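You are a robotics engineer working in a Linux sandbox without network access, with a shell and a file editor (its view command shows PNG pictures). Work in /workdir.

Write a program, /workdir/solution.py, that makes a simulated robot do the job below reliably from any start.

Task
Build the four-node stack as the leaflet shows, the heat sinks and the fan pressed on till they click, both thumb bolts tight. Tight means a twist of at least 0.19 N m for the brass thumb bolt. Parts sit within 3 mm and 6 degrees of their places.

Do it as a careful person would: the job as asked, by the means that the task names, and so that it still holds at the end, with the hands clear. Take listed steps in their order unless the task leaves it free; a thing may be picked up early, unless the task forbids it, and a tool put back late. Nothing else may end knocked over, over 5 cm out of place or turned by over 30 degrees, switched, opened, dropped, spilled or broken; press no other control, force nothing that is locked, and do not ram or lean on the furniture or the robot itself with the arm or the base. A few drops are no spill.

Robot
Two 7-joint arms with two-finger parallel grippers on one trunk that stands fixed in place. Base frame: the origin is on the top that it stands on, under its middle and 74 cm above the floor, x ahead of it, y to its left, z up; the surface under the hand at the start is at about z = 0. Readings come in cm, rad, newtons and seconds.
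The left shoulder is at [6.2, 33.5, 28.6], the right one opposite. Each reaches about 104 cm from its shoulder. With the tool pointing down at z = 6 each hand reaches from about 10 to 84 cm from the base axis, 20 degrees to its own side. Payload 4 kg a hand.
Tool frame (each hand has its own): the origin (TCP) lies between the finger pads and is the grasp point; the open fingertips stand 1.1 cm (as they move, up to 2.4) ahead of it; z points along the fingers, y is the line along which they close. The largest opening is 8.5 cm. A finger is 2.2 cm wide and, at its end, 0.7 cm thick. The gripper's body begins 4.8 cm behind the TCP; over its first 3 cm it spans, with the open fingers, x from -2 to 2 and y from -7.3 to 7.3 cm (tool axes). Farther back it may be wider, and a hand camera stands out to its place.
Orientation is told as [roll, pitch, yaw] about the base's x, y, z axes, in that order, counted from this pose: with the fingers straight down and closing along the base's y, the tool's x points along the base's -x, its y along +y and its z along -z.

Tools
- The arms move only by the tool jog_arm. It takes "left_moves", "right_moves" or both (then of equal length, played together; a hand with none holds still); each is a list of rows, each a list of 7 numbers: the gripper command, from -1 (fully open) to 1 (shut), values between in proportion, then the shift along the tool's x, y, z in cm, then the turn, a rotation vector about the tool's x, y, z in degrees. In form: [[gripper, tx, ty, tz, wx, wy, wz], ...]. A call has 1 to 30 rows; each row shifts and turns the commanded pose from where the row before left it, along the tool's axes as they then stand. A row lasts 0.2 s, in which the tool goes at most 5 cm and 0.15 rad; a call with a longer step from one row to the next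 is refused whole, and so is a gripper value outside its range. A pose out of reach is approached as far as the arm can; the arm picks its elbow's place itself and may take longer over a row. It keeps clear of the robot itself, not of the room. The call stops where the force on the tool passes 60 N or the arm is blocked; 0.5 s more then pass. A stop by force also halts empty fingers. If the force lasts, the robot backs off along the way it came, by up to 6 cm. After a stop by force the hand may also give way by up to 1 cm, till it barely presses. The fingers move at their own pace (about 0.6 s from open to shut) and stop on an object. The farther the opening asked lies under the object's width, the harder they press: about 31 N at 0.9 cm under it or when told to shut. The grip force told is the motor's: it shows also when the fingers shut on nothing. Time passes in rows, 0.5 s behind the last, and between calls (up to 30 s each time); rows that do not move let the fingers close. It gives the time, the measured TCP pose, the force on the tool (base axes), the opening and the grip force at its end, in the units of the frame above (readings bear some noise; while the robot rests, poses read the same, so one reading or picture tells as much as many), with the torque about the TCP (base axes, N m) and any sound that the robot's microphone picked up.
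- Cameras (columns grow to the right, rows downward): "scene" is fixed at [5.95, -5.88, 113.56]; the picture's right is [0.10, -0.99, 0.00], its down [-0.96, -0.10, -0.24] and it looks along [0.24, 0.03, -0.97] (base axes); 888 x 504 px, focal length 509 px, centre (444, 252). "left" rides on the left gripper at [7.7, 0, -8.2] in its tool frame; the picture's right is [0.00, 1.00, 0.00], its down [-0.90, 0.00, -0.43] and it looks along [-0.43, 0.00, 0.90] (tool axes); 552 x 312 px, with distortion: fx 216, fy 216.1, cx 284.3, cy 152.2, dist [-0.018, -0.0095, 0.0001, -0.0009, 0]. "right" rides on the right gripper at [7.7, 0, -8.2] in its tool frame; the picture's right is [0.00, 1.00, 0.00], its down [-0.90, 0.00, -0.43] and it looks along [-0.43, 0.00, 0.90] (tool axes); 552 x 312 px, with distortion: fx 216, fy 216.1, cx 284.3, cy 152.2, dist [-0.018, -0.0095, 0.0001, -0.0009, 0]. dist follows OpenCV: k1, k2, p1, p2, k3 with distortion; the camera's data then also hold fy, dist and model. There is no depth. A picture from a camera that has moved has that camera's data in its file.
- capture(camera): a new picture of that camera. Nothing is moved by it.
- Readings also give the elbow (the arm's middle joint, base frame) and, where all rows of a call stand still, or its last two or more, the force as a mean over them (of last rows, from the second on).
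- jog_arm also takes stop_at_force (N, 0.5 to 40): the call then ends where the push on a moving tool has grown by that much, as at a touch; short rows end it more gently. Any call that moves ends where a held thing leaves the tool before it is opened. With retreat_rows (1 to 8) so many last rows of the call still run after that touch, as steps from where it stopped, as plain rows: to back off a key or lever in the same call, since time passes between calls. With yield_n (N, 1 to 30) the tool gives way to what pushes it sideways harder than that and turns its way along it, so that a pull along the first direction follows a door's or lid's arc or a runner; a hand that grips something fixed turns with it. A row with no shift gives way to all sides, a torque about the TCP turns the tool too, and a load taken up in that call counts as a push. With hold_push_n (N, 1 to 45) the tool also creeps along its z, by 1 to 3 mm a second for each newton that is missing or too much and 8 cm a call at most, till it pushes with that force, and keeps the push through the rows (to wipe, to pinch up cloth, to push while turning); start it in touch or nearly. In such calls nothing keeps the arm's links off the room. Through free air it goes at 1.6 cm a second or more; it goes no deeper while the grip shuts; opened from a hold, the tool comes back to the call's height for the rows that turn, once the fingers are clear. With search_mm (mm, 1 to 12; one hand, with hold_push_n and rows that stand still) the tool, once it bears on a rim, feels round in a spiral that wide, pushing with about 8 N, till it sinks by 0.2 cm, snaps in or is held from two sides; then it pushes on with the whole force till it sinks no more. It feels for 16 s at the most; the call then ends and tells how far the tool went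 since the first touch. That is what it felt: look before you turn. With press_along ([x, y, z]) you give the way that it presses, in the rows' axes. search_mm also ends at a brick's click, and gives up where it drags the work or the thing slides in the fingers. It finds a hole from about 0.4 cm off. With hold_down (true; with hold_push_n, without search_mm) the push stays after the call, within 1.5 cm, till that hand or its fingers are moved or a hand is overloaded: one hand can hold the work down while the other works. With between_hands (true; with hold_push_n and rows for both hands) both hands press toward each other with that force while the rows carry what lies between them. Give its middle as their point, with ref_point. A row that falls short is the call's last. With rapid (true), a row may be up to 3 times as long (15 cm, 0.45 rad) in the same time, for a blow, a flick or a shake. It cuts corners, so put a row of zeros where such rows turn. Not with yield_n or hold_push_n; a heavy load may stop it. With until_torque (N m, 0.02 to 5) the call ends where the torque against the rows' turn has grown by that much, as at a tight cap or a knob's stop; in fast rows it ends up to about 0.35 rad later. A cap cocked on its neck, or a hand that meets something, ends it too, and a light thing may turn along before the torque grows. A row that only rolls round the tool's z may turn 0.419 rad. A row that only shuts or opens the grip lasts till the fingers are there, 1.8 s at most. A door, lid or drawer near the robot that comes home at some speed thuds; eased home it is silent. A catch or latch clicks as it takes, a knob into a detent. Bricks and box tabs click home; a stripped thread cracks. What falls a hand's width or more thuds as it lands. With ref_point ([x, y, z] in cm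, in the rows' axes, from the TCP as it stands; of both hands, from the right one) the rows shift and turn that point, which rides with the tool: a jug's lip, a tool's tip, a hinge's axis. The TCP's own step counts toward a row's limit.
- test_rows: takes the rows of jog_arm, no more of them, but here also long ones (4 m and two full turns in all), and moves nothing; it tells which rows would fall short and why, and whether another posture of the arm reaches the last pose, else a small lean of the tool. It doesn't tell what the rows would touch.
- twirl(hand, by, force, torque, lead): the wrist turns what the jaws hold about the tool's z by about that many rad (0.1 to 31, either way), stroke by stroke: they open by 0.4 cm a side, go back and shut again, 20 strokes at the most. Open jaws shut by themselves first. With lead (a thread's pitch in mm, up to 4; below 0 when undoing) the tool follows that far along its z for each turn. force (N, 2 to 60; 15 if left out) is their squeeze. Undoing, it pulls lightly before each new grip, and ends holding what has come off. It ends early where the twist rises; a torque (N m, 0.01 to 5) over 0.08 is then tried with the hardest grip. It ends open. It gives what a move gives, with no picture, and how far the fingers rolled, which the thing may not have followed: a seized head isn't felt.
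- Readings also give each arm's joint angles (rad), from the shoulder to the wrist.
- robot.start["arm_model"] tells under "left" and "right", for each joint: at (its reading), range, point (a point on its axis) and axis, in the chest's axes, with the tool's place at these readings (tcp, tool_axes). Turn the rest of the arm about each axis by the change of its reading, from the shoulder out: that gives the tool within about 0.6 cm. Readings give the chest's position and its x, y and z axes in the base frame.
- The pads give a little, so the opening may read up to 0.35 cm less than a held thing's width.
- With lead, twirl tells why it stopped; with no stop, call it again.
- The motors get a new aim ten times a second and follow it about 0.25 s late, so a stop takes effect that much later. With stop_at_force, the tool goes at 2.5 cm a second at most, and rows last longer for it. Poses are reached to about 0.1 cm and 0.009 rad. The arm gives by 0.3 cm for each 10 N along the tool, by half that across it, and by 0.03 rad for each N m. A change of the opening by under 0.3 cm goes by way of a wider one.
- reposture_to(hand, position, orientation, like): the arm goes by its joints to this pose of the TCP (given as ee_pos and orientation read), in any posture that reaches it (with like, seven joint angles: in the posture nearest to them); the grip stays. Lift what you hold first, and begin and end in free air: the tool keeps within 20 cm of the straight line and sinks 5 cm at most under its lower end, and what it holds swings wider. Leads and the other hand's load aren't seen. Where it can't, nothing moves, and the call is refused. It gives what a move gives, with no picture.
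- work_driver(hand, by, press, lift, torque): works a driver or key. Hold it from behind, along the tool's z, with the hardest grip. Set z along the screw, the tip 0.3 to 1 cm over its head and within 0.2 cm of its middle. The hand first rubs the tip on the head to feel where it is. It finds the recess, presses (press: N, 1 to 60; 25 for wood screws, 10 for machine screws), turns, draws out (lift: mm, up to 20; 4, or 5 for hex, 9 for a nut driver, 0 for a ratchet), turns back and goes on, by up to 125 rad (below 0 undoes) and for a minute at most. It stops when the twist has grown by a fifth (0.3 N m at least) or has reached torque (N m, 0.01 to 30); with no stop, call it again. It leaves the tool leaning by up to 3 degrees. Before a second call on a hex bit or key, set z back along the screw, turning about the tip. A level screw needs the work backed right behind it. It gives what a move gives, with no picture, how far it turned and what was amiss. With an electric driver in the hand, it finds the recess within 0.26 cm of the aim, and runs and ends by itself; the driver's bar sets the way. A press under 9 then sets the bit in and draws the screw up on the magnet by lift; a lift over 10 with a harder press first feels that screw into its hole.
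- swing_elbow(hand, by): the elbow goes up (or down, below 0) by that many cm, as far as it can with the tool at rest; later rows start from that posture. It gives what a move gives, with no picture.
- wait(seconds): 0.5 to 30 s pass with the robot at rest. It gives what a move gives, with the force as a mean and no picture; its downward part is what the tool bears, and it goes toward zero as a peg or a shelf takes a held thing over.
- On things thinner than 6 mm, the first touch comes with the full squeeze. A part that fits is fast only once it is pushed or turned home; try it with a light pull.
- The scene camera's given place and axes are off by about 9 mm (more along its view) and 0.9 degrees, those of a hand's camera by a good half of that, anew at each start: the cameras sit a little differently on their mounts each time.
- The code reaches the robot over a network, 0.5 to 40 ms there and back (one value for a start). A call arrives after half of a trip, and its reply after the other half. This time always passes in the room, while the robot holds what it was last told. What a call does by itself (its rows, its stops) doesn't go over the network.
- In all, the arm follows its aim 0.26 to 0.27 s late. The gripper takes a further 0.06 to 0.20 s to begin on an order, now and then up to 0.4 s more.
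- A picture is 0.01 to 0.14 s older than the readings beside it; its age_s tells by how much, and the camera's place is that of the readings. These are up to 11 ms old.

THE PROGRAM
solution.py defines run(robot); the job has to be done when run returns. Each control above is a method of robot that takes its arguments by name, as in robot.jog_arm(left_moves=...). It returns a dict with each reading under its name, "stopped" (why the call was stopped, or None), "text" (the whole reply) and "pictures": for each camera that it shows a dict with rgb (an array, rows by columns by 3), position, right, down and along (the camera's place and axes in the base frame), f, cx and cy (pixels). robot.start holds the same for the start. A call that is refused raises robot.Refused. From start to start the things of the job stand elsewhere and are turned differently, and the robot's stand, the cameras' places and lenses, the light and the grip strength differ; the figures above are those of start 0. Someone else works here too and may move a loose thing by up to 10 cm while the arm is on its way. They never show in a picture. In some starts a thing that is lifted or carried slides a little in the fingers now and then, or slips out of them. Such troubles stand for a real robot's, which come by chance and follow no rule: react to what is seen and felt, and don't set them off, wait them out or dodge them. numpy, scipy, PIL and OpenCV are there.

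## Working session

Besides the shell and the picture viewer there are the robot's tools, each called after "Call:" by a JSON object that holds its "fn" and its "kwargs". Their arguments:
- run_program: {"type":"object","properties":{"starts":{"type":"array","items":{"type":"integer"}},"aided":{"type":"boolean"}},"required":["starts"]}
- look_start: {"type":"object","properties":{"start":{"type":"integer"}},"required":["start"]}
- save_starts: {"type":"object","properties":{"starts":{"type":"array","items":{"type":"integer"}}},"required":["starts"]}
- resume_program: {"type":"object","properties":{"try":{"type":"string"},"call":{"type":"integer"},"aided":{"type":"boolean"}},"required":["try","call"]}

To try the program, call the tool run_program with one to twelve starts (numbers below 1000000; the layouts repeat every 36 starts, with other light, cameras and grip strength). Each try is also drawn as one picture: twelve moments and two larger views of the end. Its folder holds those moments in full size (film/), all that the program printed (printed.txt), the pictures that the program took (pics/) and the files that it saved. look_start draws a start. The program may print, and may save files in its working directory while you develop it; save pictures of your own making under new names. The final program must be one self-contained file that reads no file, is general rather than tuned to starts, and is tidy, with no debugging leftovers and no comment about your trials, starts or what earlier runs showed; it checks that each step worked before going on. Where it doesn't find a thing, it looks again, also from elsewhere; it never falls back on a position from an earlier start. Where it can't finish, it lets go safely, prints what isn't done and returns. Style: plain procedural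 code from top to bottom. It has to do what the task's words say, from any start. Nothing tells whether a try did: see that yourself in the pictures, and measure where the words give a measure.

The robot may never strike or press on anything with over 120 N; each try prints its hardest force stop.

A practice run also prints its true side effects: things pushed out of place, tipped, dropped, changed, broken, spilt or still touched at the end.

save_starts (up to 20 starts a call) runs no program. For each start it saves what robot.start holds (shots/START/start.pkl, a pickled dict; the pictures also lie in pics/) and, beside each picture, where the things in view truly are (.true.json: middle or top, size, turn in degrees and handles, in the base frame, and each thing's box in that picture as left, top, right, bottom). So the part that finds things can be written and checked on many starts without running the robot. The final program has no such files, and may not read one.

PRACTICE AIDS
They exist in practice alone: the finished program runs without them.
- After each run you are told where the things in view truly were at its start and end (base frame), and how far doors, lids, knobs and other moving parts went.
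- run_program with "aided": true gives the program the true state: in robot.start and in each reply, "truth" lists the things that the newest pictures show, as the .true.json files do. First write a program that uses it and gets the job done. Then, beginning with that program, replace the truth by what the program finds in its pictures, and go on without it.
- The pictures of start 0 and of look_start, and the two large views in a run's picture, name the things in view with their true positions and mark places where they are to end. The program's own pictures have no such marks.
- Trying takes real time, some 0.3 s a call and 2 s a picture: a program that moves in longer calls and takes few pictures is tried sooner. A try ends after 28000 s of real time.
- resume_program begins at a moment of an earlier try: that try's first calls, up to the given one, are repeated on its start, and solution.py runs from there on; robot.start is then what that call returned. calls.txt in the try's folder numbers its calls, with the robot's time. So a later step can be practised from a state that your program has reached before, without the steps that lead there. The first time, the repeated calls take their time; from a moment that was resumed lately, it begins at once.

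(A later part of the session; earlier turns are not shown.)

```bash
cd /workdir && ls && wc -l src/*.py && cat dev/final.sh && grep -n "def make_room" -A70 src/*.py | cut -d- -f2- | head -150
```

```text
dev
pics
runs
shots
solution.py
src
start0
viz
    23 src/00_head.py
   146 src/10_geometry.py
   178 src/20_models.py
    73 src/25_things.py
   323 src/30_arm.py
   158 src/40_camera.py
    45 src/45_calibrate.py
   277 src/50_find.py
   404 src/55_search.py
   382 src/60_plan.py
   275 src/70_handle.py
   129 src/80_job.py
  2413 total
cd /workdir; cat src/*.py | grep -v '#DEV$' > solution.py; python -c "compile(open('/workdir/solution.py').read(),'s','exec')"; awk 'length>120' solution.py; grep -n "LOG\|DESC\|DEV" solution.py; wc -l solution.py; date
src/80_job.py:9:def make_room():
10-    """Shoves the bare base away from the robot's column if no hand could turn a bolt where it stands."""
11-    for _ in range(3):
12-        cost = stroke_cost(STACK[0])
13-        plan = cheapest(plan_push(STACK[0], (1.5, 3, 4.5), stroke_cost) if cost > 14 else [])
14-        LOG("ROOM", cost, plan["cost"], plan.get("stroke"))  #DEV
15-        if "thing" not in plan or plan["cost"] >= cost:
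16-            return
17-        if not push(plan):
18-            MISSES.append(plan["tool"])
19-        find_stack()
20-
21-
22-def turn_down(hand, start, angle):
23-    """Turns a knob stroke by stroke, held lightly while it runs free; tells whether it twice bore a final torque."""
24-    turned, firm, holds, slips = 0.0, False, 0, 0
25-    whole_thread = 360 * THREAD_LENGTH / THREAD_PITCH
26-    for _ in range(150):
27-        move_line(hand, start, 3.5)
28-        set_opening(hand, 0 if firm else KNOB_WIDTH - 0.4)
29-        stroke, pace, torque = (40, 0.6, FINAL_TORQUES[min(slips, 3)]) if firm else (angle, 3.5, RUNNING_TORQUE)
30-        move_line(hand, start @ turn(2, stroke) @ shift(0, 0, THREAD_PITCH * stroke / 360), pace, until_torque=torque)
31-        resisted = stopped_by("torque")
32-        turned += np.degrees(step_between(start, tool_pose(hand))[5])
33-        LOG("stroke", round(turned), firm, resisted, reading(hand, "ft_force"), reading(hand, "ft_torque")[2], reading(hand, "finger_force"))  #DEV
34-        start = shift(*np.clip(0.004 * reading(hand, "ft_force"), -0.03, 0.03) * [1, 1, 0]) @ start
35-        holds = holds + 1 if firm and resisted else 0
36-        slips = slips if resisted else (slips + 1) * firm
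37-        firm = resisted or turned > 1.15 * whole_thread
38-        set_opening(hand, KNOB_WIDTH + 1.0)
39-        if holds == 2 or turned > 1.4 * whole_thread:
40-            break
41-    move_line(hand, start, 3.5)
42-    return holds == 2
43-
44-
45-def knob_offset(bolt, hole, view):
46-    """How far a bolt's knob is seen from where it sits when screwed home, as a shift."""
47-    spread = np.array([0.05, 0.05, 0.15, 1e-5, 1e-5, 1e-5])
48-    fits = [fit("bolt", shift(0, 0, rise) @ hole, [view], screens_for(bolt), spread, rounds=(10, 1))
49-            for rise in (0, THREAD_LENGTH)]
50-    LOG("knob", *[((pose - hole)[:3, 3] * 10, round(score, 2)) for pose, score in fits])  #DEV
51-    return (max(fits, key=lambda entry: entry[1])[0] - hole)[:3, 3]
52-
53-
54-def tighten(bolt):
55-    """Screws a bolt that stands in its hole down to the final torque; tells whether it is then tight and home."""
56-    home = inverse(top_plate()["pose"]) @ shift(0, 0, -THREAD_LENGTH) @ bolt["pose"]
57-    for _ in range(3):
58-        plans = plan_strokes(top_plate()["pose"] @ home, standing(bolt))
59-        if not plans:
60-            return False
61-        plan = min(plans, key=lambda one: one["cost"] + np.sum(miss_costs(one["tool"])))
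62-        hand = plan["hand"]
63-        LOG("TIGHTEN", hand, plan["angle"], plan["cost"], plan["posture"])  #DEV
64-        MISSES.append(plan["tool"])
65-        set_opening(hand, KNOB_WIDTH + 1.0)
66-        view = take_view(hand) if travel(hand, plan["posture"]) else None
67-        roof = check_plate(view) if view else None
68-        if roof is None:
69-            find_stack()
70-            continue
71-        start = plan["tool"].copy()
72-        start[:2, 3] = (roof @ home)[:2, 3] + knob_offset(bolt, roof @ home, view)[:2]
73-        move_line(hand, lifted(start, 3.0))
74-        tight = move_line(hand, start, 0.5, stop_at_force=5) and turn_down(hand, start, plan["angle"])
75-        move_line(hand, lifted(start, 4.0), 1.0)
76-        view = take_view(hand)
77-        roof = check_plate(view)
78-        if tight and roof is not None and knob_offset(bolt, roof @ home, view)[2] < 0.6 * THREAD_LENGTH:
79-            return True
```

```bash
cd /workdir && cat src/00_head.py src/10_geometry.py src/20_models.py src/25_things.py | grep -v '#DEV$'
```

```text
"""Builds the four-node stack: per deck a board, a drive and a heat sink, then roof, fan and bolts.

Lengths are in cm and poses are 4 x 4 matrices in the base frame. A part's own frame has x to
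its right, y to its back and its origin in the middle of its underside.
"""
from itertools import product

import cv2
import numpy as np
from scipy.optimize import least_squares
from scipy.sparse.csgraph import dijkstra
from scipy.spatial.transform import Rotation

HANDS = ("left", "right")
TOOL_DOWN = np.diag([-1.0, 1.0, -1.0])

STATE = {}    # the robot, its latest reply and where the walls are
ARMS = {}     # per hand: kinematics, commanded pose, opening, camera mount and load
MODELS = {}   # per kind of thing: its shape and what it looks like
THINGS = []   # everything that has been found on the bench
STACK = []    # the base and the parts seated on it so far
MISSES = []   # the tool poses of grasps and pushes that came to nothing
RANDOM = np.random.default_rng(0)


# ---------------------------------------------------------------- geometry

def turns(axis, angles):
    """Rotation matrices about the x (0), y (1) or z (2) axis."""
    angles = np.asarray(angles, float)
    i, j = (axis + 1) % 3, (axis + 2) % 3
    matrix = np.zeros(angles.shape + (3, 3))
    matrix[..., axis, axis] = 1
    matrix[..., i, i] = matrix[..., j, j] = np.cos(angles)
    matrix[..., j, i] = np.sin(angles)
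    matrix[..., i, j] = -np.sin(angles)
    return matrix


def pose_of(position, rotation):
    pose = np.eye(4)
    pose[:3, :3] = rotation
    pose[:3, 3] = position
    return pose


def shift(x, y, z):
    return pose_of([x, y, z], np.eye(3))


def turn(axis, degrees):
    return pose_of([0, 0, 0], turns(axis, np.radians(degrees)))


def nudge(step):
    """The pose for a shift and a rotation vector."""
    return pose_of(step[:3], Rotation.from_rotvec(step[3:]).as_matrix())


def inverse(pose):
    return np.linalg.inv(pose)


def apply(pose, points):
    return np.asarray(points, float) @ pose[:3, :3].T + pose[:3, 3]


def unit(vectors):
    return vectors / np.maximum(np.linalg.norm(vectors, axis=-1, keepdims=True), 1e-9)


def step_between(first, second):
    """Shift and rotation vector from one pose to another, in the axes of the first."""
    change = inverse(first) @ second
    return np.r_[change[:3, 3], Rotation.from_matrix(change[:3, :3]).as_rotvec()]


def distance(first, second):
    return np.linalg.norm(first[:3, 3] - second[:3, 3])


def alike(poses, pose, apart, degrees):
    """Which of the poses lie within a distance and an angle of another."""
    poses = np.reshape(poses, (-1, 4, 4))
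    near = np.linalg.norm(poses[:, :3, 3] - pose[:3, 3], axis=1) < apart
    return near & ((poses[:, :3, :3] * pose[:3, :3]).sum(axis=(1, 2)) >= 1 + 2 * np.cos(np.radians(degrees)))


def solids_of(boxes, pose=np.eye(4), radius=0.0):
    """Boxes (low corner, high corner) as solids: rows of centre, axes, half sizes and rounding."""
    boxes = np.array(boxes, float)
    solids = np.zeros((len(boxes), 16))
    solids[:, :3] = apply(pose, (boxes[:, :3] + boxes[:, 3:6]) / 2)
    solids[:, 3:12] = pose[:3, :3].ravel()
    solids[:, 12:15] = (boxes[:, 3:6] - boxes[:, :3]) / 2
    solids[:, 15] = radius
    return solids


def axes_of(solids):
    return solids[..., 3:12].reshape(solids.shape[:-1] + (3, 3))


def placed(solids, poses):
    """One copy of the solids for each pose."""
    poses = np.reshape(poses, (-1, 4, 4))
    copies = np.repeat(solids[None], len(poses), axis=0)
    copies[..., :3] = solids[:, :3] @ poses[:, :3, :3].transpose(0, 2, 1) + poses[:, None, :3, 3]
    copies[..., 3:12] = (poses[:, None, :3, :3] @ axes_of(solids)).reshape(len(poses), len(solids), 9)
    return copies


def extents(solids):
    return np.einsum("...ij,...j->...i", abs(axes_of(solids)), solids[..., 12:15]) + solids[..., 15:]


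def gaps(first, second):
    """Lower bound of the gap within each pair of solids, by separating axes."""
    back = axes_of(first).transpose(0, 2, 1)
    rotation = back @ axes_of(second)
    size = abs(rotation)
    offset = np.einsum("nij,nj->ni", back, second[:, :3] - first[:, :3])
    a, b = first[:, 12:15], second[:, 12:15]
    faces_a = abs(offset) - a - np.einsum("nij,nj->ni", size, b)
    faces_b = abs(np.einsum("ni,nij->nj", offset, rotation)) - b - np.einsum("ni,nij->nj", a, size)
    p, q = [1, 2, 0], [2, 0, 1]
    across = abs(offset[:, q, None] * rotation[:, p] - offset[:, p, None] * rotation[:, q])
    across -= a[:, p, None] * size[:, q] + a[:, q, None] * size[:, p]
    across -= b[:, None, p] * size[:, :, q] + b[:, None, q] * size[:, :, p]
    across = np.where(size < 0.999, across / np.sqrt(np.maximum(1 - size ** 2, 1e-3)), -99)
    gap = np.maximum(np.maximum(faces_a, faces_b).max(axis=1), across.max(axis=(1, 2)))
    return gap - first[:, 15] - second[:, 15]


def clearance(groups, obstacles, enough=3.0):
    """For each group of solids, its smallest gap to the obstacles, up to `enough`."""
    result = np.full(len(groups), float(enough))
    if not len(groups) or not len(obstacles):
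        return result
    reach, size = extents(groups) + enough, extents(obstacles)
    low, high = groups[..., :3] - reach, groups[..., :3] + reach
    near = ((obstacles[:, :3] + size > low.min(axis=(0, 1))) & (obstacles[:, :3] - size < high.max(axis=(0, 1))))
    obstacles, size = obstacles[near.all(axis=1)], size[near.all(axis=1)]
    for first in range(0, len(groups), 100):
        part = slice(first, first + 100)
        close = True
        for axis in range(3):
            close = close & (high[part, :, None, axis] > obstacles[:, axis] - size[:, axis])
            close = close & (low[part, :, None, axis] < obstacles[:, axis] + size[:, axis])
        group, solid, obstacle = np.nonzero(close)
        np.minimum.at(result, first + group, gaps(groups[first + group, solid], obstacles[obstacle]))
    return result


def ray_depths(origins, directions, solids):
    """Where each ray enters each solid, in lengths of its direction; infinite if it misses."""
    axes = axes_of(solids)
    enter, leave = -np.inf, np.inf
    for k in range(3):
        start = np.reshape(origins, (-1, 3)) @ axes[:, :, k].T - (solids[:, :3] * axes[:, :, k]).sum(axis=1)
        rate = directions @ axes[:, :, k].T + 1e-12
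        half = (solids[:, 12 + k] + solids[:, 15] - 0.004) / abs(rate)
        enter, leave = np.maximum(enter, -start / rate - half), np.minimum(leave, -start / rate + half)
    return np.where((leave > enter) & (leave > 0), enter, np.inf)


def hidden(points, eyes, solids):
    """Whether a solid stands between each point and the eye."""
    return (ray_depths(points, eyes - points, solids) < 1).any(axis=1)


# ---------------------------------------------------------------- what the things look like

# Per paint: hue and its tolerance in degrees, least and most saturation.
HUES = {"blue": (220, 25, 0.25, 1.2), "green": (125, 45, 0.2, 1.2), "yellow": (48, 11, 0.38, 1.2),
        "red": (3, 14, 0.5, 1.2), "pink": (350, 18, 0.2, 0.62), "wood": (34, 11, 0.3, 0.8),
        "brass": (40, 13, 0.58, 1.2)}
PAINTS = (*HUES, "black", "white", "grey", "print", "metal", "label", "air")
DECKS = ("blue deck", "green deck", "yellow deck", "red deck")
ORDER = [kind for deck in DECKS for kind in (deck, "board", "drive", "heat sink")] + ["roof", "fan", "bolt", "bolt"]
SMALL_PARTS = ("heat sink", "drive")
BLOCKS = (*SMALL_PARTS, "fan")
BOLT_HOLES = ((-5.25, 4.45), (5.25, -4.45))
RACK_SLOTS = (-6, -2, 2, 6)
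BASE_HEIGHT, DECK_HEIGHT, FIN_PITCH = 1.4, 2.8, 0.345
ROD_LENGTH, KNOB_BOTTOM, KNOB_TOP, KNOB_WIDTH = 12.8, 13.25, 14.5, 2.4
HOLDER_FLOOR, THREAD_LENGTH, THREAD_PITCH = 0.5, 0.5, 0.1


def block(x, y, length, width, bottom, top, paint="air"):
    return [[x - length / 2, y - width / 2, bottom, x + length / 2, y + width / 2, top, PAINTS.index(paint)]]


def carve(blocks):
    """The boxes that remain when each block of air is cut out of the blocks listed before it."""
    boxes = []
    for new in np.array(blocks, float):
        if PAINTS[int(new[6])] != "air":
            boxes.append(new)
            continue
        whole, boxes = boxes, []
        for box in whole:
            if (np.minimum(box[3:6], new[3:6]) - np.maximum(box[:3], new[:3]) < 1e-6).any():
                boxes.append(box)
                continue
            for side in range(6):
                if (new[side] - box[side]) * (1 if side < 3 else -1) > 1e-6:
                    boxes.append(box.copy())
                    boxes[-1][(side + 3) % 6] = box[side] = new[side]
    return np.array(boxes)


def paint_at(boxes, points):
    """The paint of the last box that holds each point; -1 outside of all."""
    inside = ((points[:, None] > boxes[:, :3]) & (points[:, None] < boxes[:, 3:6])).all(axis=2)
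    return np.where(inside.any(axis=1), boxes[::-1, 6][inside[:, ::-1].argmax(axis=1)], -1)


def spaced(low, high, spacing):
    count = max(round((high - low) / spacing), 1)
    return low + (np.arange(count) + 0.49) * (high - low) / count


def box_edges(boxes, spacing):
    """Points and directions on the outer edges of the boxes and on the borders between their paints."""
    edges = []
    for box in boxes:
        for along, a, b in ((0, 1, 2), (1, 2, 0), (2, 0, 1)):
            places = spaced(box[along], box[along + 3], spacing)
            for side_a, side_b in ((a, b), (a + 3, b), (a, b + 3), (a + 3, b + 3)):
                points = np.zeros((len(places), 7))
                points[:, along], points[:, a], points[:, b], points[:, 3 + along] = places, box[side_a], box[side_b], 1
                around = np.array([paint_at(boxes, points[:, :3] + 0.02 * (i * np.eye(3)[a] + j * np.eye(3)[b]))
                                   for i in (-1, 1) for j in (-1, 1)])
                filled = (around >= 0).sum(axis=0)
                mixed = ((around >= 0) & (around != around.max(axis=0))).any(axis=0)
                edges.append(points[((filled == 1) | (mixed & (filled < 4))) & (box[along + 3] - box[along] > 0.45)])
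    return np.vstack(edges)


def box_faces(boxes, spacing):
    """Points just outside the faces of the boxes, each with its paint."""
    faces = []
    for box in boxes[boxes[:, 6] <= PAINTS.index("print")]:
        for side in range(6):
            lines = [spaced(box[k], box[k + 3], spacing) for k in range(3)]
            lines[side % 3] = [box[side] + (0.02 if side > 2 else -0.02)]
            points = np.array(np.meshgrid(*lines, box[6])).reshape(4, -1).T
            if np.delete(box[3:6] - box[:3], side % 3).min() > 0.35:
                faces.append(points[paint_at(boxes, points[:, :3]) < 0])
    return np.vstack(faces)


def ring(x, y, z, radius):
    angles = spaced(0, 2 * np.pi, min(0.3 / radius, 0.8))
    return np.array([[x + radius * np.cos(a), y + radius * np.sin(a), z, -np.sin(a), np.cos(a), 0, 0] for a in angles])


def outline(radius, bottom, top):
    """The two sides of an upright cylinder, which depend on where it is seen from."""
    return np.array([[0, 0, z, 0, 0, 1, side] for z in spaced(bottom, top, 0.35) for side in (-radius, radius)])


def add_model(kind, blocks, period, curves=(), square=True):
    """Registers a kind of thing; it looks the same every `period` degrees about its upright axis."""
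    boxes = carve(blocks)
    bounds = np.r_[boxes[:, :3].min(axis=0), boxes[:, 3:6].max(axis=0)]
    spacing = 0.12 * np.sqrt((bounds[3:5] - bounds[:2]).max())
    edges = list(curves) + [box_edges(boxes, spacing)] * square
    MODELS[kind] = {"solids": solids_of(boxes), "hull": solids_of([bounds]), "period": period,
                    "edges": RANDOM.permutation(np.vstack(edges)),
                    "faces": RANDOM.permutation(box_faces(boxes, 2 * spacing))}


def corner_posts(height, paint):
    posts = [block(side * x, y, 1.5, 1.5, 0.3, height, paint) for x, y in BOLT_HOLES for side in (-1, 1)]
    return sum(posts + [block(x, y, 0.9, 0.9, 0.3, height) for x, y in BOLT_HOLES], [])


def corner_pins(height, paint):
    top = height + 0.6
    return block(-5.25, -4.45, 0.8, 0.8, height, top, paint) + block(5.25, 4.45, 0.5, 0.5, height, top, paint)


def add_stripe(kind, half, y, z, paint):
    """Adds a line of a paint across a model's top, such as its lettering."""
    stripe = [[x, y, z + 0.02, PAINTS.index(paint)] for x in np.linspace(-half, half, 12)]
    MODELS[kind]["faces"] = np.vstack([stripe, MODELS[kind]["faces"]])


def build_plate_models():
    blocks = block(0, 0, 14, 12.8, 0, BASE_HEIGHT, "grey") + corner_pins(BASE_HEIGHT, "grey")
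    add_model("base", blocks, 360, [ring(x, y, BASE_HEIGHT, 0.33) for x, y in BOLT_HOLES])
    add_stripe("base", 1.6, -5.7, BASE_HEIGHT, "print")

    for kind in DECKS:
        paint = kind.split()[0]
        blocks = block(0, 0, 12, 10.4, 0, 0.3, paint)
        blocks += corner_posts(DECK_HEIGHT, paint) + corner_pins(DECK_HEIGHT, paint)
        blocks += block(0, 3.9, 7.8, 1.8, 0.3, 1.2, paint) + block(0, 3.9, 7.15, 1.25, 0.3, 1.2)
        for x in (-2.4, -0.8, 0.8):
            blocks += block(x, -1.7, 0.8, 3.2, 0, 0.3)
        add_model(kind, blocks, 360)

    blocks = block(0, 0, 12, 10.4, 0, 0.3, "white") + corner_posts(1.0, "white")
    blocks += block(0, 0, 5.68, 5.68, 0.3, 1.1, "white") + block(0, 0, 5.15, 5.15, 0.3, 1.1)
    add_model("roof", blocks + block(0, 0, 4.2, 4.2, 0, 0.3), 360)
    add_stripe("roof", 1.6, -4.25, 0.3, "print")


def build_part_models():
    blocks = block(0, 0, 8.5, 5.6, 0, 0.16, "green") + block(-0.95, 2.4, 4.9, 0.5, 0.16, 0.4, "label")
    blocks += block(-1.2, 0, 3.34, 2.74, 0.16, 0.58, "label") + block(-1.2, 0, 2.92, 2.32, 0.16, 0.58)
    for x, y, length, width, top in ((-1.2, 0, 2.4, 1.8, 0.34), (3.4, -1.82, 1.9, 1.46, 1.66),
                                     (3.4, -0.03, 1.9, 1.45, 1.66), (3.4, 1.86, 1.9, 1.58, 1.51),
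                                     (-2.8, -2.45, 0.78, 0.63, 0.42), (-1.2, -2.45, 0.78, 0.63, 0.42)):
        blocks += block(x, y, length, width, 0.16, top, "metal")
    add_model("board", blocks, 360, [ring(x, y, 0.16, 0.17) for x in (-3.85, 1.95) for y in (-2.4, 2.4)])

    add_model("drive", block(0, 0, 7, 1.1, 0, 2.2, "metal") + block(0, 0, 4.4, 1.1, 0.6, 1.62, "black"), 180)
    add_stripe("drive", 3.2, 0, 2.2, "grey")
    bevels = MODELS["drive"]["edges"]
    bevels[bevels[:, 2] > 2.19, :2] *= [0.986, 0.91]

    add_model("heat sink", block(0, 0, 2.8, 2.2, 0, 1.3, "black"), 180)
    fins = MODELS["heat sink"]["edges"]
    fins[:, :2] *= 1 - fins[:, 2:3] * [0.015, 0.045]

    add_model("fan", block(0, 0, 5, 5, 0, 2, "black"), 90, [ring(0, 0, 2, 0.97)])
    label = np.linalg.norm(MODELS["fan"]["faces"][:, :3] - [0, 0, 2], axis=1) < 0.95
    MODELS["fan"]["faces"][label, 3] = PAINTS.index("white")

    blocks = block(0, 0, 0.36, 0.36, 0, KNOB_BOTTOM, "metal") + block(0, 0, 1.68, 1.68, KNOB_BOTTOM, KNOB_TOP, "brass")
    add_model("bolt", blocks, 30, [ring(0, 0, KNOB_TOP, 1.22), ring(0, 0, KNOB_BOTTOM, 1.22),
                                   outline(1.22, KNOB_BOTTOM, KNOB_TOP), outline(0.27, 0, ROD_LENGTH)], square=False)
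    blocks = block(0, 0, 0.6, 0.6, 0, KNOB_BOTTOM) + block(0, 0, KNOB_WIDTH, KNOB_WIDTH, KNOB_BOTTOM, KNOB_TOP)
    MODELS["bolt"]["hull"] = solids_of(blocks)


def build_fixture_models():
    ridges = [block(0, y, 16, 1.2, 0.6, 1.6, "pink") for y in (-8.8, -3.4, 3.4, 8.8)]
    add_model("mat", sum(ridges, block(0, 0, 16, 21.5, 0, 0.6, "pink")), 180)
    slots = [block(0, y, 7.25, 1.35, 0.5, 1.3) for y in RACK_SLOTS]
    add_model("rack", sum(slots, block(0, 0, 8.8, 15.6, 0, 1.3, "wood")), 180)
    add_model("holder", block(0, 0, 9, 3.6, 0, 4.45, "grey"), 180)
    add_model("leaflet", block(0.1, 0, 0.2, 42, 0, 30, "print"), 360)
    add_model("clutter", block(0, 0, 3, 3, 0, 4, "grey"), 90)


# ---------------------------------------------------------------- where the things are and where they go

def middle(kind, pose):
    return apply(pose, MODELS[kind]["hull"][-1, :3])


def twins(kind, pose):
    """All poses in which a thing looks the same as in this one."""
    return [pose @ turn(2, yaw) for yaw in range(0, 360, MODELS[kind]["period"])]


def same_pose(kind, first, second, apart, degrees):
    near = np.linalg.norm(middle(kind, first) - middle(kind, second)) < apart
    return near and alike(twins(kind, first), second, np.inf, degrees).any()


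def overlaps(kind, pose, solids, depth):
    return clearance(placed(MODELS[kind]["solids"], pose), solids, 0.0)[0] < -depth


def laid(kind, rotation):
    """The pose in which a turned thing just touches the bench, with its middle over the origin."""
    solids = placed(MODELS[kind]["hull" if kind == "bolt" else "solids"], rotation)[0]
    return shift(*-middle(kind, rotation)[:2], (extents(solids)[:, 2] - solids[:, 2]).max()) @ rotation


def heights_of(kind, pose):
    """How high the lowest and the highest point of a thing lie."""
    hull = placed(MODELS[kind]["hull"], pose)[0]
    return (hull[:, 2] - extents(hull)[:, 2]).min(), (hull[:, 2] + extents(hull)[:, 2]).max()


def thing_solids(things, shape="hull"):
    return np.vstack([np.zeros((0, 16))] + [placed(MODELS[t["kind"]][shape], t["pose"])[0] for t in things])


def of_kind(kind):
    return [thing for thing in THINGS if thing["kind"] == kind]


def standing(*apart):
    """The things that no hand holds, apart from those named."""
    apart += tuple(arm["load"] for arm in ARMS.values())
    return [thing for thing in THINGS if not any(thing is one for one in apart)]


def top_plate():
    return next(thing for thing in STACK[::-1] if thing["kind"] in (*DECKS, "base", "roof"))


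def seat_of(kind):
    """The seated part on which the next part of a kind goes, and its pose on that part."""
    deck = next((thing for thing in STACK[::-1] if thing["kind"] in DECKS), STACK[0])
    latest = {thing["kind"]: thing for thing in STACK}
    if kind == "board":
        return deck, shift(0, -1.7, 0.8)
    if kind == "drive":
        return deck, shift(0, 3.9, 0.3)
    if kind == "heat sink":
        return latest["board"], shift(-1.2, 0, 0.34)
    if kind == "fan":
        return latest["roof"], shift(0, 0, 0.3)
    if kind == "bolt":
        first_taken = "bolt" in latest and step_between(latest["roof"]["pose"], latest["bolt"]["pose"])[0] < 0
        return latest["roof"], shift(*BOLT_HOLES[int(first_taken)], 1.0 - ROD_LENGTH + THREAD_LENGTH)
    return deck, shift(0, 0, BASE_HEIGHT if deck is STACK[0] else DECK_HEIGHT)


def seat_pose(kind):
    support, offset = seat_of(kind)
    return support["pose"] @ offset
```

```bash
cd /workdir && cat src/60_plan.py | grep -v '#DEV$'
```

```text
# ---------------------------------------------------------------- choosing grasps

PICK_GAP, RELEASE_GAP = 0.8, 0.45   # how much wider than a part the fingers open
USUAL_RISE = 5.0                    # from this height the hand comes straight down
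NO_WAY = 30                         # the cost of what can't be done
MOST_SKEW = {"heat sink": (45, 10, 0.8), "drive": (30, 35, 0), "bolt": (0, 0, 0)}   # yaw, roll (degrees) and slide
LEANS = (0, -10, 10, -20, 20, -32, 32, -45, 45, -56, 56)


def grasps_on(kind, frame, width, length, top, floors, cost, slides=(0,), leans=LEANS):
    """Grasps on two faces that lie `width` apart along a frame's y, with the fingers down to one of the `floors`."""
    pad = np.array([[x, 0, finger_reach(width) - z] for x in spaced(-1.1, 1.1, 0.2) for z in spaced(0, 2.4, 0.06)])
    parts = np.vstack([finger_solids(width + 0.1, width + PICK_GAP), hand_solids(width + PICK_GAP)])
    grasps = []
    for (rank, floor), slide, lean, flip in product(enumerate(floors), slides, leans, (0, 180)):
        dip = 1.1 * np.sin(np.radians(lean))
        tool = shift(slide - dip, 0, floor + abs(dip)) @ turn(1, lean) @ pose_of([0, 0, finger_reach(width)], TOOL_DOWN)
        touching, pose = apply(tool, pad), frame @ tool @ turn(2, flip)
        share = np.mean((abs(touching[:, 0]) < length / 2) & (touching[:, 2] < top))
        if share > 0.06 and clearance(placed(parts, pose), MODELS[kind]["solids"])[0] > 0:
            grasps.append({"pose": pose, "width": width, "cost": cost + 0.6 * rank + 0.3 * abs(slide) + 0.1 / share})
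    return grasps


def tumbling_grasps(kind, axes):
    """Slanting grasps over each edge of a block, whose fingers stay clear of the bench on both faces opposite."""
    centre, half = MODELS[kind]["hull"][0, :3], MODELS[kind]["hull"][0, 12:15]
    grasps = []
    for frame in Rotation.create_group("O").as_matrix().round():
        long, wide, high = abs(frame).T @ half
        for lean in (33, 45, 57) if frame[axes, 1].any() else ():
            way = turn(1, lean)[:3, 2]
            tip = np.minimum(0.8 * way, np.array([long, 9, high]) - 0.17 - 1.1 * way[::-1])
            pose = pose_of(centre, frame) @ shift(*tip) @ turn(1, lean) @ shift(0, 0, -finger_reach(2 * wide))
            grasps.append({"pose": pose, "width": 2 * wide, "cost": 1.5})
    return grasps


def build_grasps():
    straight, crosswise, from_below = np.eye(4), turn(2, 90), turn(0, 180)
    deck = grasps_on(DECKS[0], shift(0, 3.9, 0), 1.8, 7.8, 1.2, [0.45], 0, (0, -2, 2))
    for (x, y), side, way in product(BOLT_HOLES, (-1, 1), (straight, crosswise)):
        post = shift(side * x, y, 0) @ way
        deck += grasps_on(DECKS[0], post, 1.5, 1.5, DECK_HEIGHT, [0.6, 1.35], 3)
        deck += grasps_on(DECKS[0], post @ from_below, 1.5, 1.5, -0.3, [-3.25, -3.0], 3, (-1.4, -1, 1, 1.4),
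                          (-62, -56, 56, 62))
    grasps = {kind: deck for kind in DECKS}
    grasps["board"] = (grasps_on("board", shift(3.0, 0.05, 0), 5.2, 1.5, 1.5, [0.35], 0, (0, -0.4, 0.4))
                       + grasps_on("board", shift(0.3, 0, 0), 5.6, 7, 0.16, [-0.08], 1.5, (0, -1.2), [0])
                       + grasps_on("board", shift(3.4, 0, 0) @ crosswise, 1.9, 5, 1.6, [0.35, 0.8], 0.8, (0, -1, 1))
                       + grasps_on("board", shift(2.6, 0, 0) @ from_below, 5.6, 3, 0, [-0.9], 1.5))
    grasps["drive"] = (grasps_on("drive", straight, 1.1, 7, 2.2, [1.1, 1.45], 0, (0, -2, 2))
                       + grasps_on("drive", crosswise, 7, 1.1, 2.2, [0.2, 1.1], 1.5, (0, -1.15, 1.15)))
    grasps["heat sink"] = (grasps_on("heat sink", crosswise, 2.8, 2.2, 1.3, [0.45, 0.15], 0)
                           + grasps_on("heat sink", straight, 2.2, 2.8, 1.3, [0.45, 0.15], 0.4))
    grasps["roof"] = sum((grasps_on("roof", way, 5.68, 5.68, 1.1, [0.43], 0) for way in (straight, crosswise)), [])
    for y in (-3.65, 3.65):
        grasps["roof"] += grasps_on("roof", shift(0, y, 0) @ from_below, 3.1, 4, 0, [-0.8], 1.5, (0, -0.5, 0.5))
    grasps["fan"] = (grasps_on("fan", straight, 5, 5, 2, [1.0], 0, (0, -1.2, 1.2))
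                     + grasps_on("fan", from_below, 5, 5, 0, [-1.0], 1.5))
    grasps["bolt"] = grasps_on("bolt", straight, KNOB_WIDTH, 2.2, KNOB_TOP, [KNOB_BOTTOM - 0.3], 0, (0, -0.45, 0.45),
                               (*LEANS, -70, 70, -86, 86))
    for kind, some in grasps.items():
        MODELS[kind]["grasps"] = [dict(grasp, pose=twin @ grasp["pose"])
                                  for twin in twins(kind, straight) for grasp in some]
    for kind, axes in (("drive", [0]), ("heat sink", [0, 1, 2]), ("fan", [0, 1])):
        MODELS[kind]["grasps"] += tumbling_grasps(kind, axes)
    for side in (-90, 90):
        on_its_side = shift(0, 0, 1.1) @ turn(0, side)
        MODELS["drive"]["grasps"] += grasps_on("drive", on_its_side, 2.2, 7, 0.55, [-0.4], 1, (0, -2, 2))


def lifted(tools, height, slant=0.0):
    """Tool poses raised as steeply as the fingers can slide off what lies between them, or aslant the way they lean."""
    raised = np.array(tools)
    closing, way = raised[..., :3, 1], [0, 0, 1] - slant * unit(raised[..., :3, 2] * [1, 1, 0])
    raised[..., :3, 3] += height * unit(np.cross(closing, np.cross(way, closing)))
    return raised


def points_down(tools):
    return (tools[..., 2, 2] < -0.3) & (abs(tools[..., 2, 1]) < 0.65)


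def tool_margins(hand, tools, spans, rise, others, slant=0.0):
    """The free space beside the fingers and around the hand on the way down to each tool pose.

    `spans` holds for each the narrowest and the widest opening.
    """
    knobs = [solids_of([np.tile(middle("bolt", one["pose"]), 2)], radius=1.25)
             for one in others if one["kind"] == "bolt"]
    room = np.vstack([thing_solids(others, "solids"), *knobs, wall_solids(), robot_solids(hand, False)])
    spans, near, far = np.broadcast_to(spans, (len(tools), 2)), np.zeros(len(tools)), np.zeros(len(tools))
    for span in np.unique(spans, axis=0):
        mine = (spans == span).all(axis=1)
        down, low, halfway, up = [lifted(tools[mine], height, slant) for height in (0, 2, rise / 2, rise)]
        fingers, body = finger_solids(*span), hand_solids(span[1])
        near[mine] = np.min([clearance(placed(fingers, poses), room, 0.4) for poses in (down, low)], axis=0)
        near[mine] -= clearance(placed(fingers, down), bench_solids(-0.15)) < 0
        far[mine] = np.min([clearance(placed(body, poses), np.vstack([room, bench_solids()]), 2.0)
                            for poses in (down, halfway, up)], axis=0)
    return near, far


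def grasp_costs(hand, tools, spans, rise, others, slant=0.0):
    """What it costs to come down to each tool pose (infinite if blocked or out of reach), and the postures above."""
    costs, starts = np.full(len(tools), np.inf), np.zeros((len(tools), 7))
    usable = np.flatnonzero(points_down(tools))
    joints, found = postures(hand, *[lifted(tools[usable], height, slant) for height in (rise, rise / 2, -0.4)])
    usable, joints = usable[found], joints[:, found]
    near, far = tool_margins(hand, tools[usable], np.broadcast_to(spans, (len(tools), 2))[usable], rise, others, slant)
    lean = np.degrees(np.arccos(np.minimum(-tools[usable, 2, 2], 1)))
    slack = (ARMS[hand]["limits"] - abs(joints)).min(axis=(0, 2))
    cost = 12 * (0.4 - near) ** 2 + 0.8 * (2.0 - far) + (lean / 42) ** 2
    cost += 3 * np.maximum(0.3 - slack, 0) + abs(joints[0, :, 2])
    costs[usable], starts[usable] = np.where((near > 0.03) & (far > 0.3), cost, np.inf), joints[0]
    return costs, starts


def rise_of(kind, pose):
    """How high above this pose a part is clear of what it sits in."""
    if kind != "bolt" or pose[2, 2] < 0.9:
        return USUAL_RISE
    return ROD_LENGTH + 1.7 if np.linalg.norm(pose[:2, 3] - STACK[0]["pose"][:2, 3]) < 7.4 else 6.0


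def miss_costs(tools):
    """Tool poses like those that have failed before are tried later."""
    return sum(0.8 * alike(tools, missed, 3, 180) + 2 * alike(tools, missed, 1, 12) for missed in MISSES)


def cheapest(plans):
    return min(plans, key=lambda plan: plan["cost"], default={"cost": NO_WAY})


def overhangs(thing):
    """The solids of the leaflets and of the stack's plates that stand over a thing."""
    kind, pose = thing["kind"], thing["pose"]
    higher = of_kind("leaflet") + [one for one in STACK if one["pose"][2, 3] > middle(kind, pose)[2]]
    solids = thing_solids(higher, "solids")
    column = np.vstack(placed(MODELS[kind]["hull"], [shift(0, 0, height) @ pose for height in range(1, 25)]))
    return solids[clearance(solids[:, None], column) < 1]


def snags(thing, tools, slant, solids):
    """For each tool pose, whether the thing would catch on the solids as it is lifted."""
    poses, room = np.tile(thing["pose"], (len(tools), 1, 1)), []
    for height in np.linspace(0, USUAL_RISE, 8):
        poses[:, :3, 3] = thing["pose"][:3, 3] + (lifted(tools, height, slant) - tools)[:, :3, 3]
        room.append(clearance(placed(MODELS[thing["kind"]]["solids"], poses), solids, 0.2))
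    return np.min(room, axis=0) < room[0] - 0.12


def plan_picks(thing, askew=0):
    """The ways to grasp a thing and lift it, the cheapest first.

    In `askew` more random tries the hand comes turned and tilted, and the squeeze brings the thing in line.
    """
    kind, others = thing["kind"], standing(thing)
    above = [shift(0, 0, height) @ thing["pose"] for height in (0.7, 1.5, 2.5)]
    loose = [one for one in others if "grasps" in MODELS[one["kind"]] and not one["seated"]]
    grasps = [grasp for grasp in MODELS[kind]["grasps"] if points_down(thing["pose"] @ grasp["pose"])]
    if not grasps or clearance(placed(MODELS[kind]["solids"], above), thing_solids(loose, "solids")).min() < -0.15:
        return []
    skews = RANDOM.uniform(-1, 1, (askew, 3)) * (RANDOM.random((askew, 3)) < [0.8, 0.5, 0.5])
    skews = np.r_[np.zeros((len(grasps), 3)), skews * MOST_SKEW.get(kind, (30, 10, 0))]
    yaws, rolls, slides = *np.radians(skews[:, :2]).T, skews[:, 2]
    grasps += [grasps[i] for i in RANDOM.integers(len(grasps), size=askew)]
    poses, widths, own = [np.array([grasp[key] for grasp in grasps]) for key in ("pose", "width", "cost")]
    openings, picks = widths + PICK_GAP + np.ceil(12 * abs(np.sin(yaws)) + 5 * abs(rolls)) / 5, thing["pose"] @ poses
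    level = unit(np.cross(picks[:, :3, 1], [0, 0, 1]))
    tips = picks[:, :3, 3] + 2 * picks[:, :3, 2] + np.outer(abs(rolls), [0, 0, 0.3]) + slides[:, None] * level
    picks[:, :3, :3] = turns(2, yaws) @ Rotation.from_rotvec(rolls[:, None] * level).as_matrix() @ picks[:, :3, :3]
    picks[:, :3, 3] = tips - 2 * picks[:, :3, 2]
    plans, overhead = [], overhangs(thing)
    slants = [3] if kind in DECKS and thing["pose"][2, 2] < -0.5 else [0, 1, 3] if len(overhead) else [0]
    for hand, slant in product(HANDS, slants):
        costs, starts = grasp_costs(hand, picks, np.c_[widths, openings], rise_of(kind, thing["pose"]), others, slant)
        costs += own + miss_costs(picks) + slant / 2
        costs += 3 * abs(yaws) + 6 * abs(rolls) + (2 + 6 * abs(yaws)) * abs(slides)
        usable = np.flatnonzero(np.isfinite(costs) & (openings < 8.5))
        plans += [{"thing": thing, "hand": hand, "grasp": grasps[i], "tool": picks[i], "opening": openings[i],
                   "slant": slant, "posture": starts[i], "cost": costs[i]}
                  for i in usable[~snags(thing, picks[usable], slant, overhead)]]
    return sorted(plans, key=lambda plan: plan["cost"])


def plan_move(picks, goals, job):
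    """Extends ways to pick a thing up into the best ways to carry it to one of the goal poses."""
    plans = []
    for hand in HANDS:
        mine = {id(pick["grasp"]): pick for pick in picks[::-1] if pick["hand"] == hand}
        mine = sorted(mine.values(), key=lambda pick: pick["cost"])
        if not mine or not len(goals):
            continue
        thing = mine[0]["thing"]
        tools = goals @ np.array([pick["grasp"]["pose"] for pick in mine])[:, None]
        pairs = np.argwhere(points_down(tools))[:1200]
        widths = np.array([pick["grasp"]["width"] for pick in mine])
        costs, starts = [np.array([pick[key] for pick in mine]) for key in ("cost", "posture")]
        release, ends = grasp_costs(hand, tools[tuple(pairs.T)], widths[pairs[:, :1]] + [0, RELEASE_GAP],
                                    rise_of(thing["kind"], goals[0]), standing(thing))
        costs = costs[pairs[:, 0]] + release + 0.1 * abs(ends - starts[pairs[:, 0]]).max(axis=1)
        for i in np.argsort(costs)[:min(np.isfinite(costs).sum(), 5)]:
            plans.append(dict(mine[pairs[i, 0]], job=job, goal=goals[pairs[i, 1]], arrival=ends[i], cost=costs[i]))
    return plans


def attitudes(kind):
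    """The ways to put a part down: upright, then on a side or so tilted that it sinks upright, then upside down."""
    if kind == "bolt":
        return [twins(kind, np.eye(4)), twins(kind, turn(0, 86))]
    tilts = (-90, 90) if kind in BLOCKS else (-62, -35, 35, 62)
    return [[np.eye(4)], [turn(axis, tilt) for axis in range(2 - (kind == "drive")) for tilt in tilts], [turn(0, 180)]]


def free_places(thing, ways):
    """Poses on bare spots of the bench, or for an upright bolt in its holder, where a thing can be put down."""
    kind, side = thing["kind"], STATE["side wall"]
    if kind == "bolt" and ways[0][2, 2] > 0.9:
        holes = [holder["pose"] @ shift(x, 0, HOLDER_FLOOR) for holder in of_kind("holder") for x in (-2.5, 2.5)]
        taken = [one["pose"] for one in of_kind(kind) if one is not thing]
        holes = [hole for hole in holes if not alike(taken, hole, 1, 180).any()]
        return np.reshape([hole @ way for hole in holes for way in ways], (-1, 4, 4))
    room = np.vstack([thing_solids(standing(thing)), wall_solids(), robot_solids("left", False)])
    rests = [laid(kind, way) for way in ways]
    spots = RANDOM.uniform([10, side + 8, 0], [STATE["back wall"] - 24, side + 82, 360], (3000, 3))
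    poses = np.array([shift(x, y, 0) @ turn(2, yaw) @ rests[i % len(rests)] for i, (x, y, yaw) in enumerate(spots)])
    space = clearance(placed(MODELS[kind]["hull"], poses), room, 3.0)
    cramped = sum(np.maximum(apart - np.linalg.norm(poses[:, :2, 3] - centre[:2], axis=1), 0)
                  for centre, apart in ((ARMS["right"]["points"][0], 28), (STACK[0]["pose"][:, 3], 22)))
    best = np.argsort(0.075 * cramped - space + 9 * (space < 0.5), kind="stable")[:100]
    return poses[best[space[best] > 0.5]]


def supposing(thing, pose, judge):
    """What `judge` says of a thing if it lay in another pose."""
    here, thing["pose"] = thing["pose"], pose
    verdict = judge(thing)
    thing["pose"] = here
    return verdict


def move_cost(thing, goals):
    return cheapest(plan_move(plan_picks(thing), goals, "detour"))["cost"] if len(goals) else 0


def plan_detour(thing, onward=()):
    """Ways to put a thing down on a free spot, upright if that can be done, from which it can be carried onward."""
    picks, plans = plan_picks(thing, 4000), []
    for stage, ways in enumerate(attitudes(thing["kind"]) if picks else []):
        goals = free_places(thing, ways)
        goals = goals if len(onward) else goals[~alike(goals, thing["pose"], 6, 180)]
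        for plan in plan_move(picks, goals, "detour"):
            plan["cost"] += 2 + 4 * stage + supposing(thing, plan["goal"], lambda one: move_cost(one, onward))
            plans.append(plan)
        if cheapest(plans)["cost"] < 14 + 6 * stage:
            break
        onward = goals if len(goals) else onward
    return plans


def pick_cost(thing):
    return cheapest(plan_picks(thing, 600))["cost"]


def pushing_tools(spot, heading, choices):
    """Poses of the shut fingers behind a spot; each choice holds two leans, a twist, and how far back and aside."""
    along, across, twist = np.radians(choices[:, :3]).T
    rotations = turns(2, np.radians(heading)) @ turns(1, along) @ turns(0, across) @ turns(2, twist) @ TOOL_DOWN
    tools = np.tile(np.eye(4), (len(choices), 1, 1))
    tools[:, :3, :3], tools[:, :3, 3] = rotations, spot - choices[:, 3:] @ turn(2, heading)[:3, :2].T
    tools[:, 2, 3] += abs(rotations[:, 2]) @ [1.1, 0.8, 0]
    return tools @ shift(0, 0, -finger_reach(0))


def best_pushing_tools(hand, thing, spot, heading, length):
    """Narrows random pushing poses down to those with the most room, and gives them with their strokes."""
    low, high = np.array([[-55, -45, -180, 1.0, -0.8], [55, 45, 180, 2.6, 0.8]])
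    choices, way = RANDOM.uniform(low, high, (240, 5)), turn(2, heading)[:3, 0]
    for scatter in 0.1 * 0.7 ** np.arange(7):
        tools, strokes = pushing_tools(spot, heading, choices), np.outer(length + choices[:, 3] - 0.9, way)
        ends = np.array([shift(*stroke) for stroke in strokes]) @ tools
        stages = ((tools, standing()), ((tools + ends) / 2, standing(thing)), (ends, standing(thing)))
        near, far = np.min([tool_margins(hand, poses, (0, 0), USUAL_RISE, others) for poses, others in stages], axis=0)
        merit = np.minimum(4 * near, far) - 2 * ~postures(hand, tools, ends)[1]
        skew = 0.4 * abs(np.sin(np.radians(2 * choices[:, 2]))) + np.hypot(*choices[:, :2].T) / 150 + choices[:, 4] ** 2
        order = np.argsort(skew - merit - (merit > 0.3))[:10]
        if merit.max() < 0.3 - 20 * scatter or merit[order].min() > 1.5:
            break
        choices = np.clip(RANDOM.normal(np.repeat(choices[order], 10, axis=0), scatter * (high - low)), low, high)
    order = order[merit[order] > 0.25]
    return tools[order], strokes[order]


def plan_push(thing, lengths, onward):
    """Ways to shove a thing over the bench with shut fingers; `onward` tells what it costs to go on from there."""
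    kind, here = thing["kind"], thing["pose"]
    hull = placed(MODELS[kind]["hull"], here)[0, -1:]
    room = np.vstack([thing_solids(standing(thing), "solids"), wall_solids(), robot_solids("left", False)])
    plans = []
    for heading in range(0, 360, 10):
        way = turn(2, heading)[:3, 0]
        spot = hull[0, :3] + ray_depths(hull[0, :3], way[None], hull)[0, 0] * way - [0, 0, extents(hull)[0, 2] - 0.15]
        squareness = abs(way @ axes_of(hull[0])).max()
        own = 4 + squareness * np.sqrt(1.0001 - squareness ** 2) * np.linalg.norm(hull[0, 12:15])
        own += 6 * max(-way @ thing.get("shoved", way), 0)
        runs = np.arange(0, max(lengths) + 0.1, 0.5)
        path = [shift(*way * stretch + [0, 0, 0.1]) @ here for stretch in runs]
        space = clearance(placed(MODELS[kind]["hull"], path), room, 0.5)
        free, some = [length for length in lengths if space[runs <= length].min() > space[0] - 0.05], []
        for hand in HANDS:
            for length in free:
                tools, strokes = best_pushing_tools(hand, thing, spot, heading, length)
                costs, starts = grasp_costs(hand, tools, (0, 0), USUAL_RISE, standing())
                if not np.isfinite(costs).any():
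                    break
                some += [{"job": "push", "thing": thing, "hand": hand, "tool": tool, "opening": 0, "posture": start,
                          "stroke": stroke, "length": length, "cost": cost}
                         for tool, stroke, start, cost in zip(tools, strokes, starts, costs + own + miss_costs(tools))]
        later = {length: supposing(thing, shift(*way * length) @ here, onward) + 0.15 * length
                 for length in free if some}
        for plan in some:
            plan["cost"] += min(cost + 5 * (length > plan["length"])
                                for length, cost in later.items() if length >= plan["length"])
        plans += [plan for plan in some if np.isfinite(plan["cost"])]
    return plans


def plan_strokes(hole, others):
    """Clockwise strokes with which a hand can turn the bolt in a hole, straight from above."""
    grasp = pose_of([0, 0, KNOB_BOTTOM + 0.1 + finger_reach(KNOB_WIDTH)], TOOL_DOWN)
    tools = np.array([shift(*hole[:3, 3]) @ turn(2, -yaw) @ grasp for yaw in range(0, 510, 10)])
    plans = []
    for hand in HANDS:
        costs, joints = grasp_costs(hand, tools, (KNOB_WIDTH, KNOB_WIDTH + 1.0), 4.0, others)
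        for first in range(36):
            for last in range(first + 1, first + 16):
                if np.isinf(costs[[first, last]]).any() or abs(joints[last] - joints[last - 1]).max() > 0.25:
                    break
                plans.append({"hand": hand, "tool": tools[first], "posture": joints[first],
                              "angle": 10 * (last - first), "cost": costs[first:last + 1].max() + 30 / (last - first)})
    return [plan for plan in plans if plan["angle"] >= 40]


def stroke_cost(base):
    """What it will cost to tighten both bolts of a stack built on this base."""
    height = BASE_HEIGHT + len(DECKS) * DECK_HEIGHT + 1.0 - ROD_LENGTH
    holes = [base["pose"] @ shift(x, y, height) for x, y in BOLT_HOLES]
    return sum(cheapest(plan_strokes(hole, of_kind("leaflet")))["cost"] for hole in holes)


def plan_parts(things, kind):
    """Ways to bring parts of a kind toward their seat (directly, by a free spot or by a push) and others aside."""
    seats = [seat_pose(kind)[None] if thing["kind"] == kind else () for thing in things]
    plans = [plan for thing, seat in zip(things, seats) for plan in plan_move(plan_picks(thing), seat, "seat")]
    if cheapest(plans)["cost"] > 4.5:
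        plans += [plan for thing, seat in zip(things, seats) for plan in plan_detour(thing, seat)]
    if cheapest(plans)["cost"] > 11:
        hemmed_in = [one for one in things if rise_of(one["kind"], one["pose"]) == USUAL_RISE and pick_cost(one) > 9]
        plans += [plan for thing in hemmed_in for plan in plan_push(thing, (1.5, 3, 5, 8, 12), pick_cost)]
    return plans


def next_plans(kind):
    """Ways to get on: with what lies astray on the stack, else with a part of a kind, else with what is in its way."""
    loose = [thing for thing in THINGS if thing["kind"] in ORDER and not thing["seated"]]
    column = solids_of(block(0, 0, 12.6, 11, BASE_HEIGHT, 30), STACK[0]["pose"])
    strays = [one for one in loose if overlaps(one["kind"], one["pose"], column, 0) and one.get("misses", 0) < 4]
    wanted = [thing for thing in loose if thing["kind"] == kind]
    plans = plan_parts(strays, kind)
    if cheapest(plans)["cost"] >= NO_WAY:
        plans += plan_parts(wanted, kind)
    if cheapest(plans)["cost"] >= NO_WAY:
        covers = [thing for thing in loose if thing["kind"] == "board" and thing["pose"][2, 3] > 0.3 and not wanted]
        neighbours = [thing for thing in loose if thing["kind"] != kind
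                      and any(distance(thing["pose"], one["pose"]) < 10 for one in wanted)]
        plans += [plan for thing in covers + neighbours for plan in plan_detour(thing)]
    return plans
```

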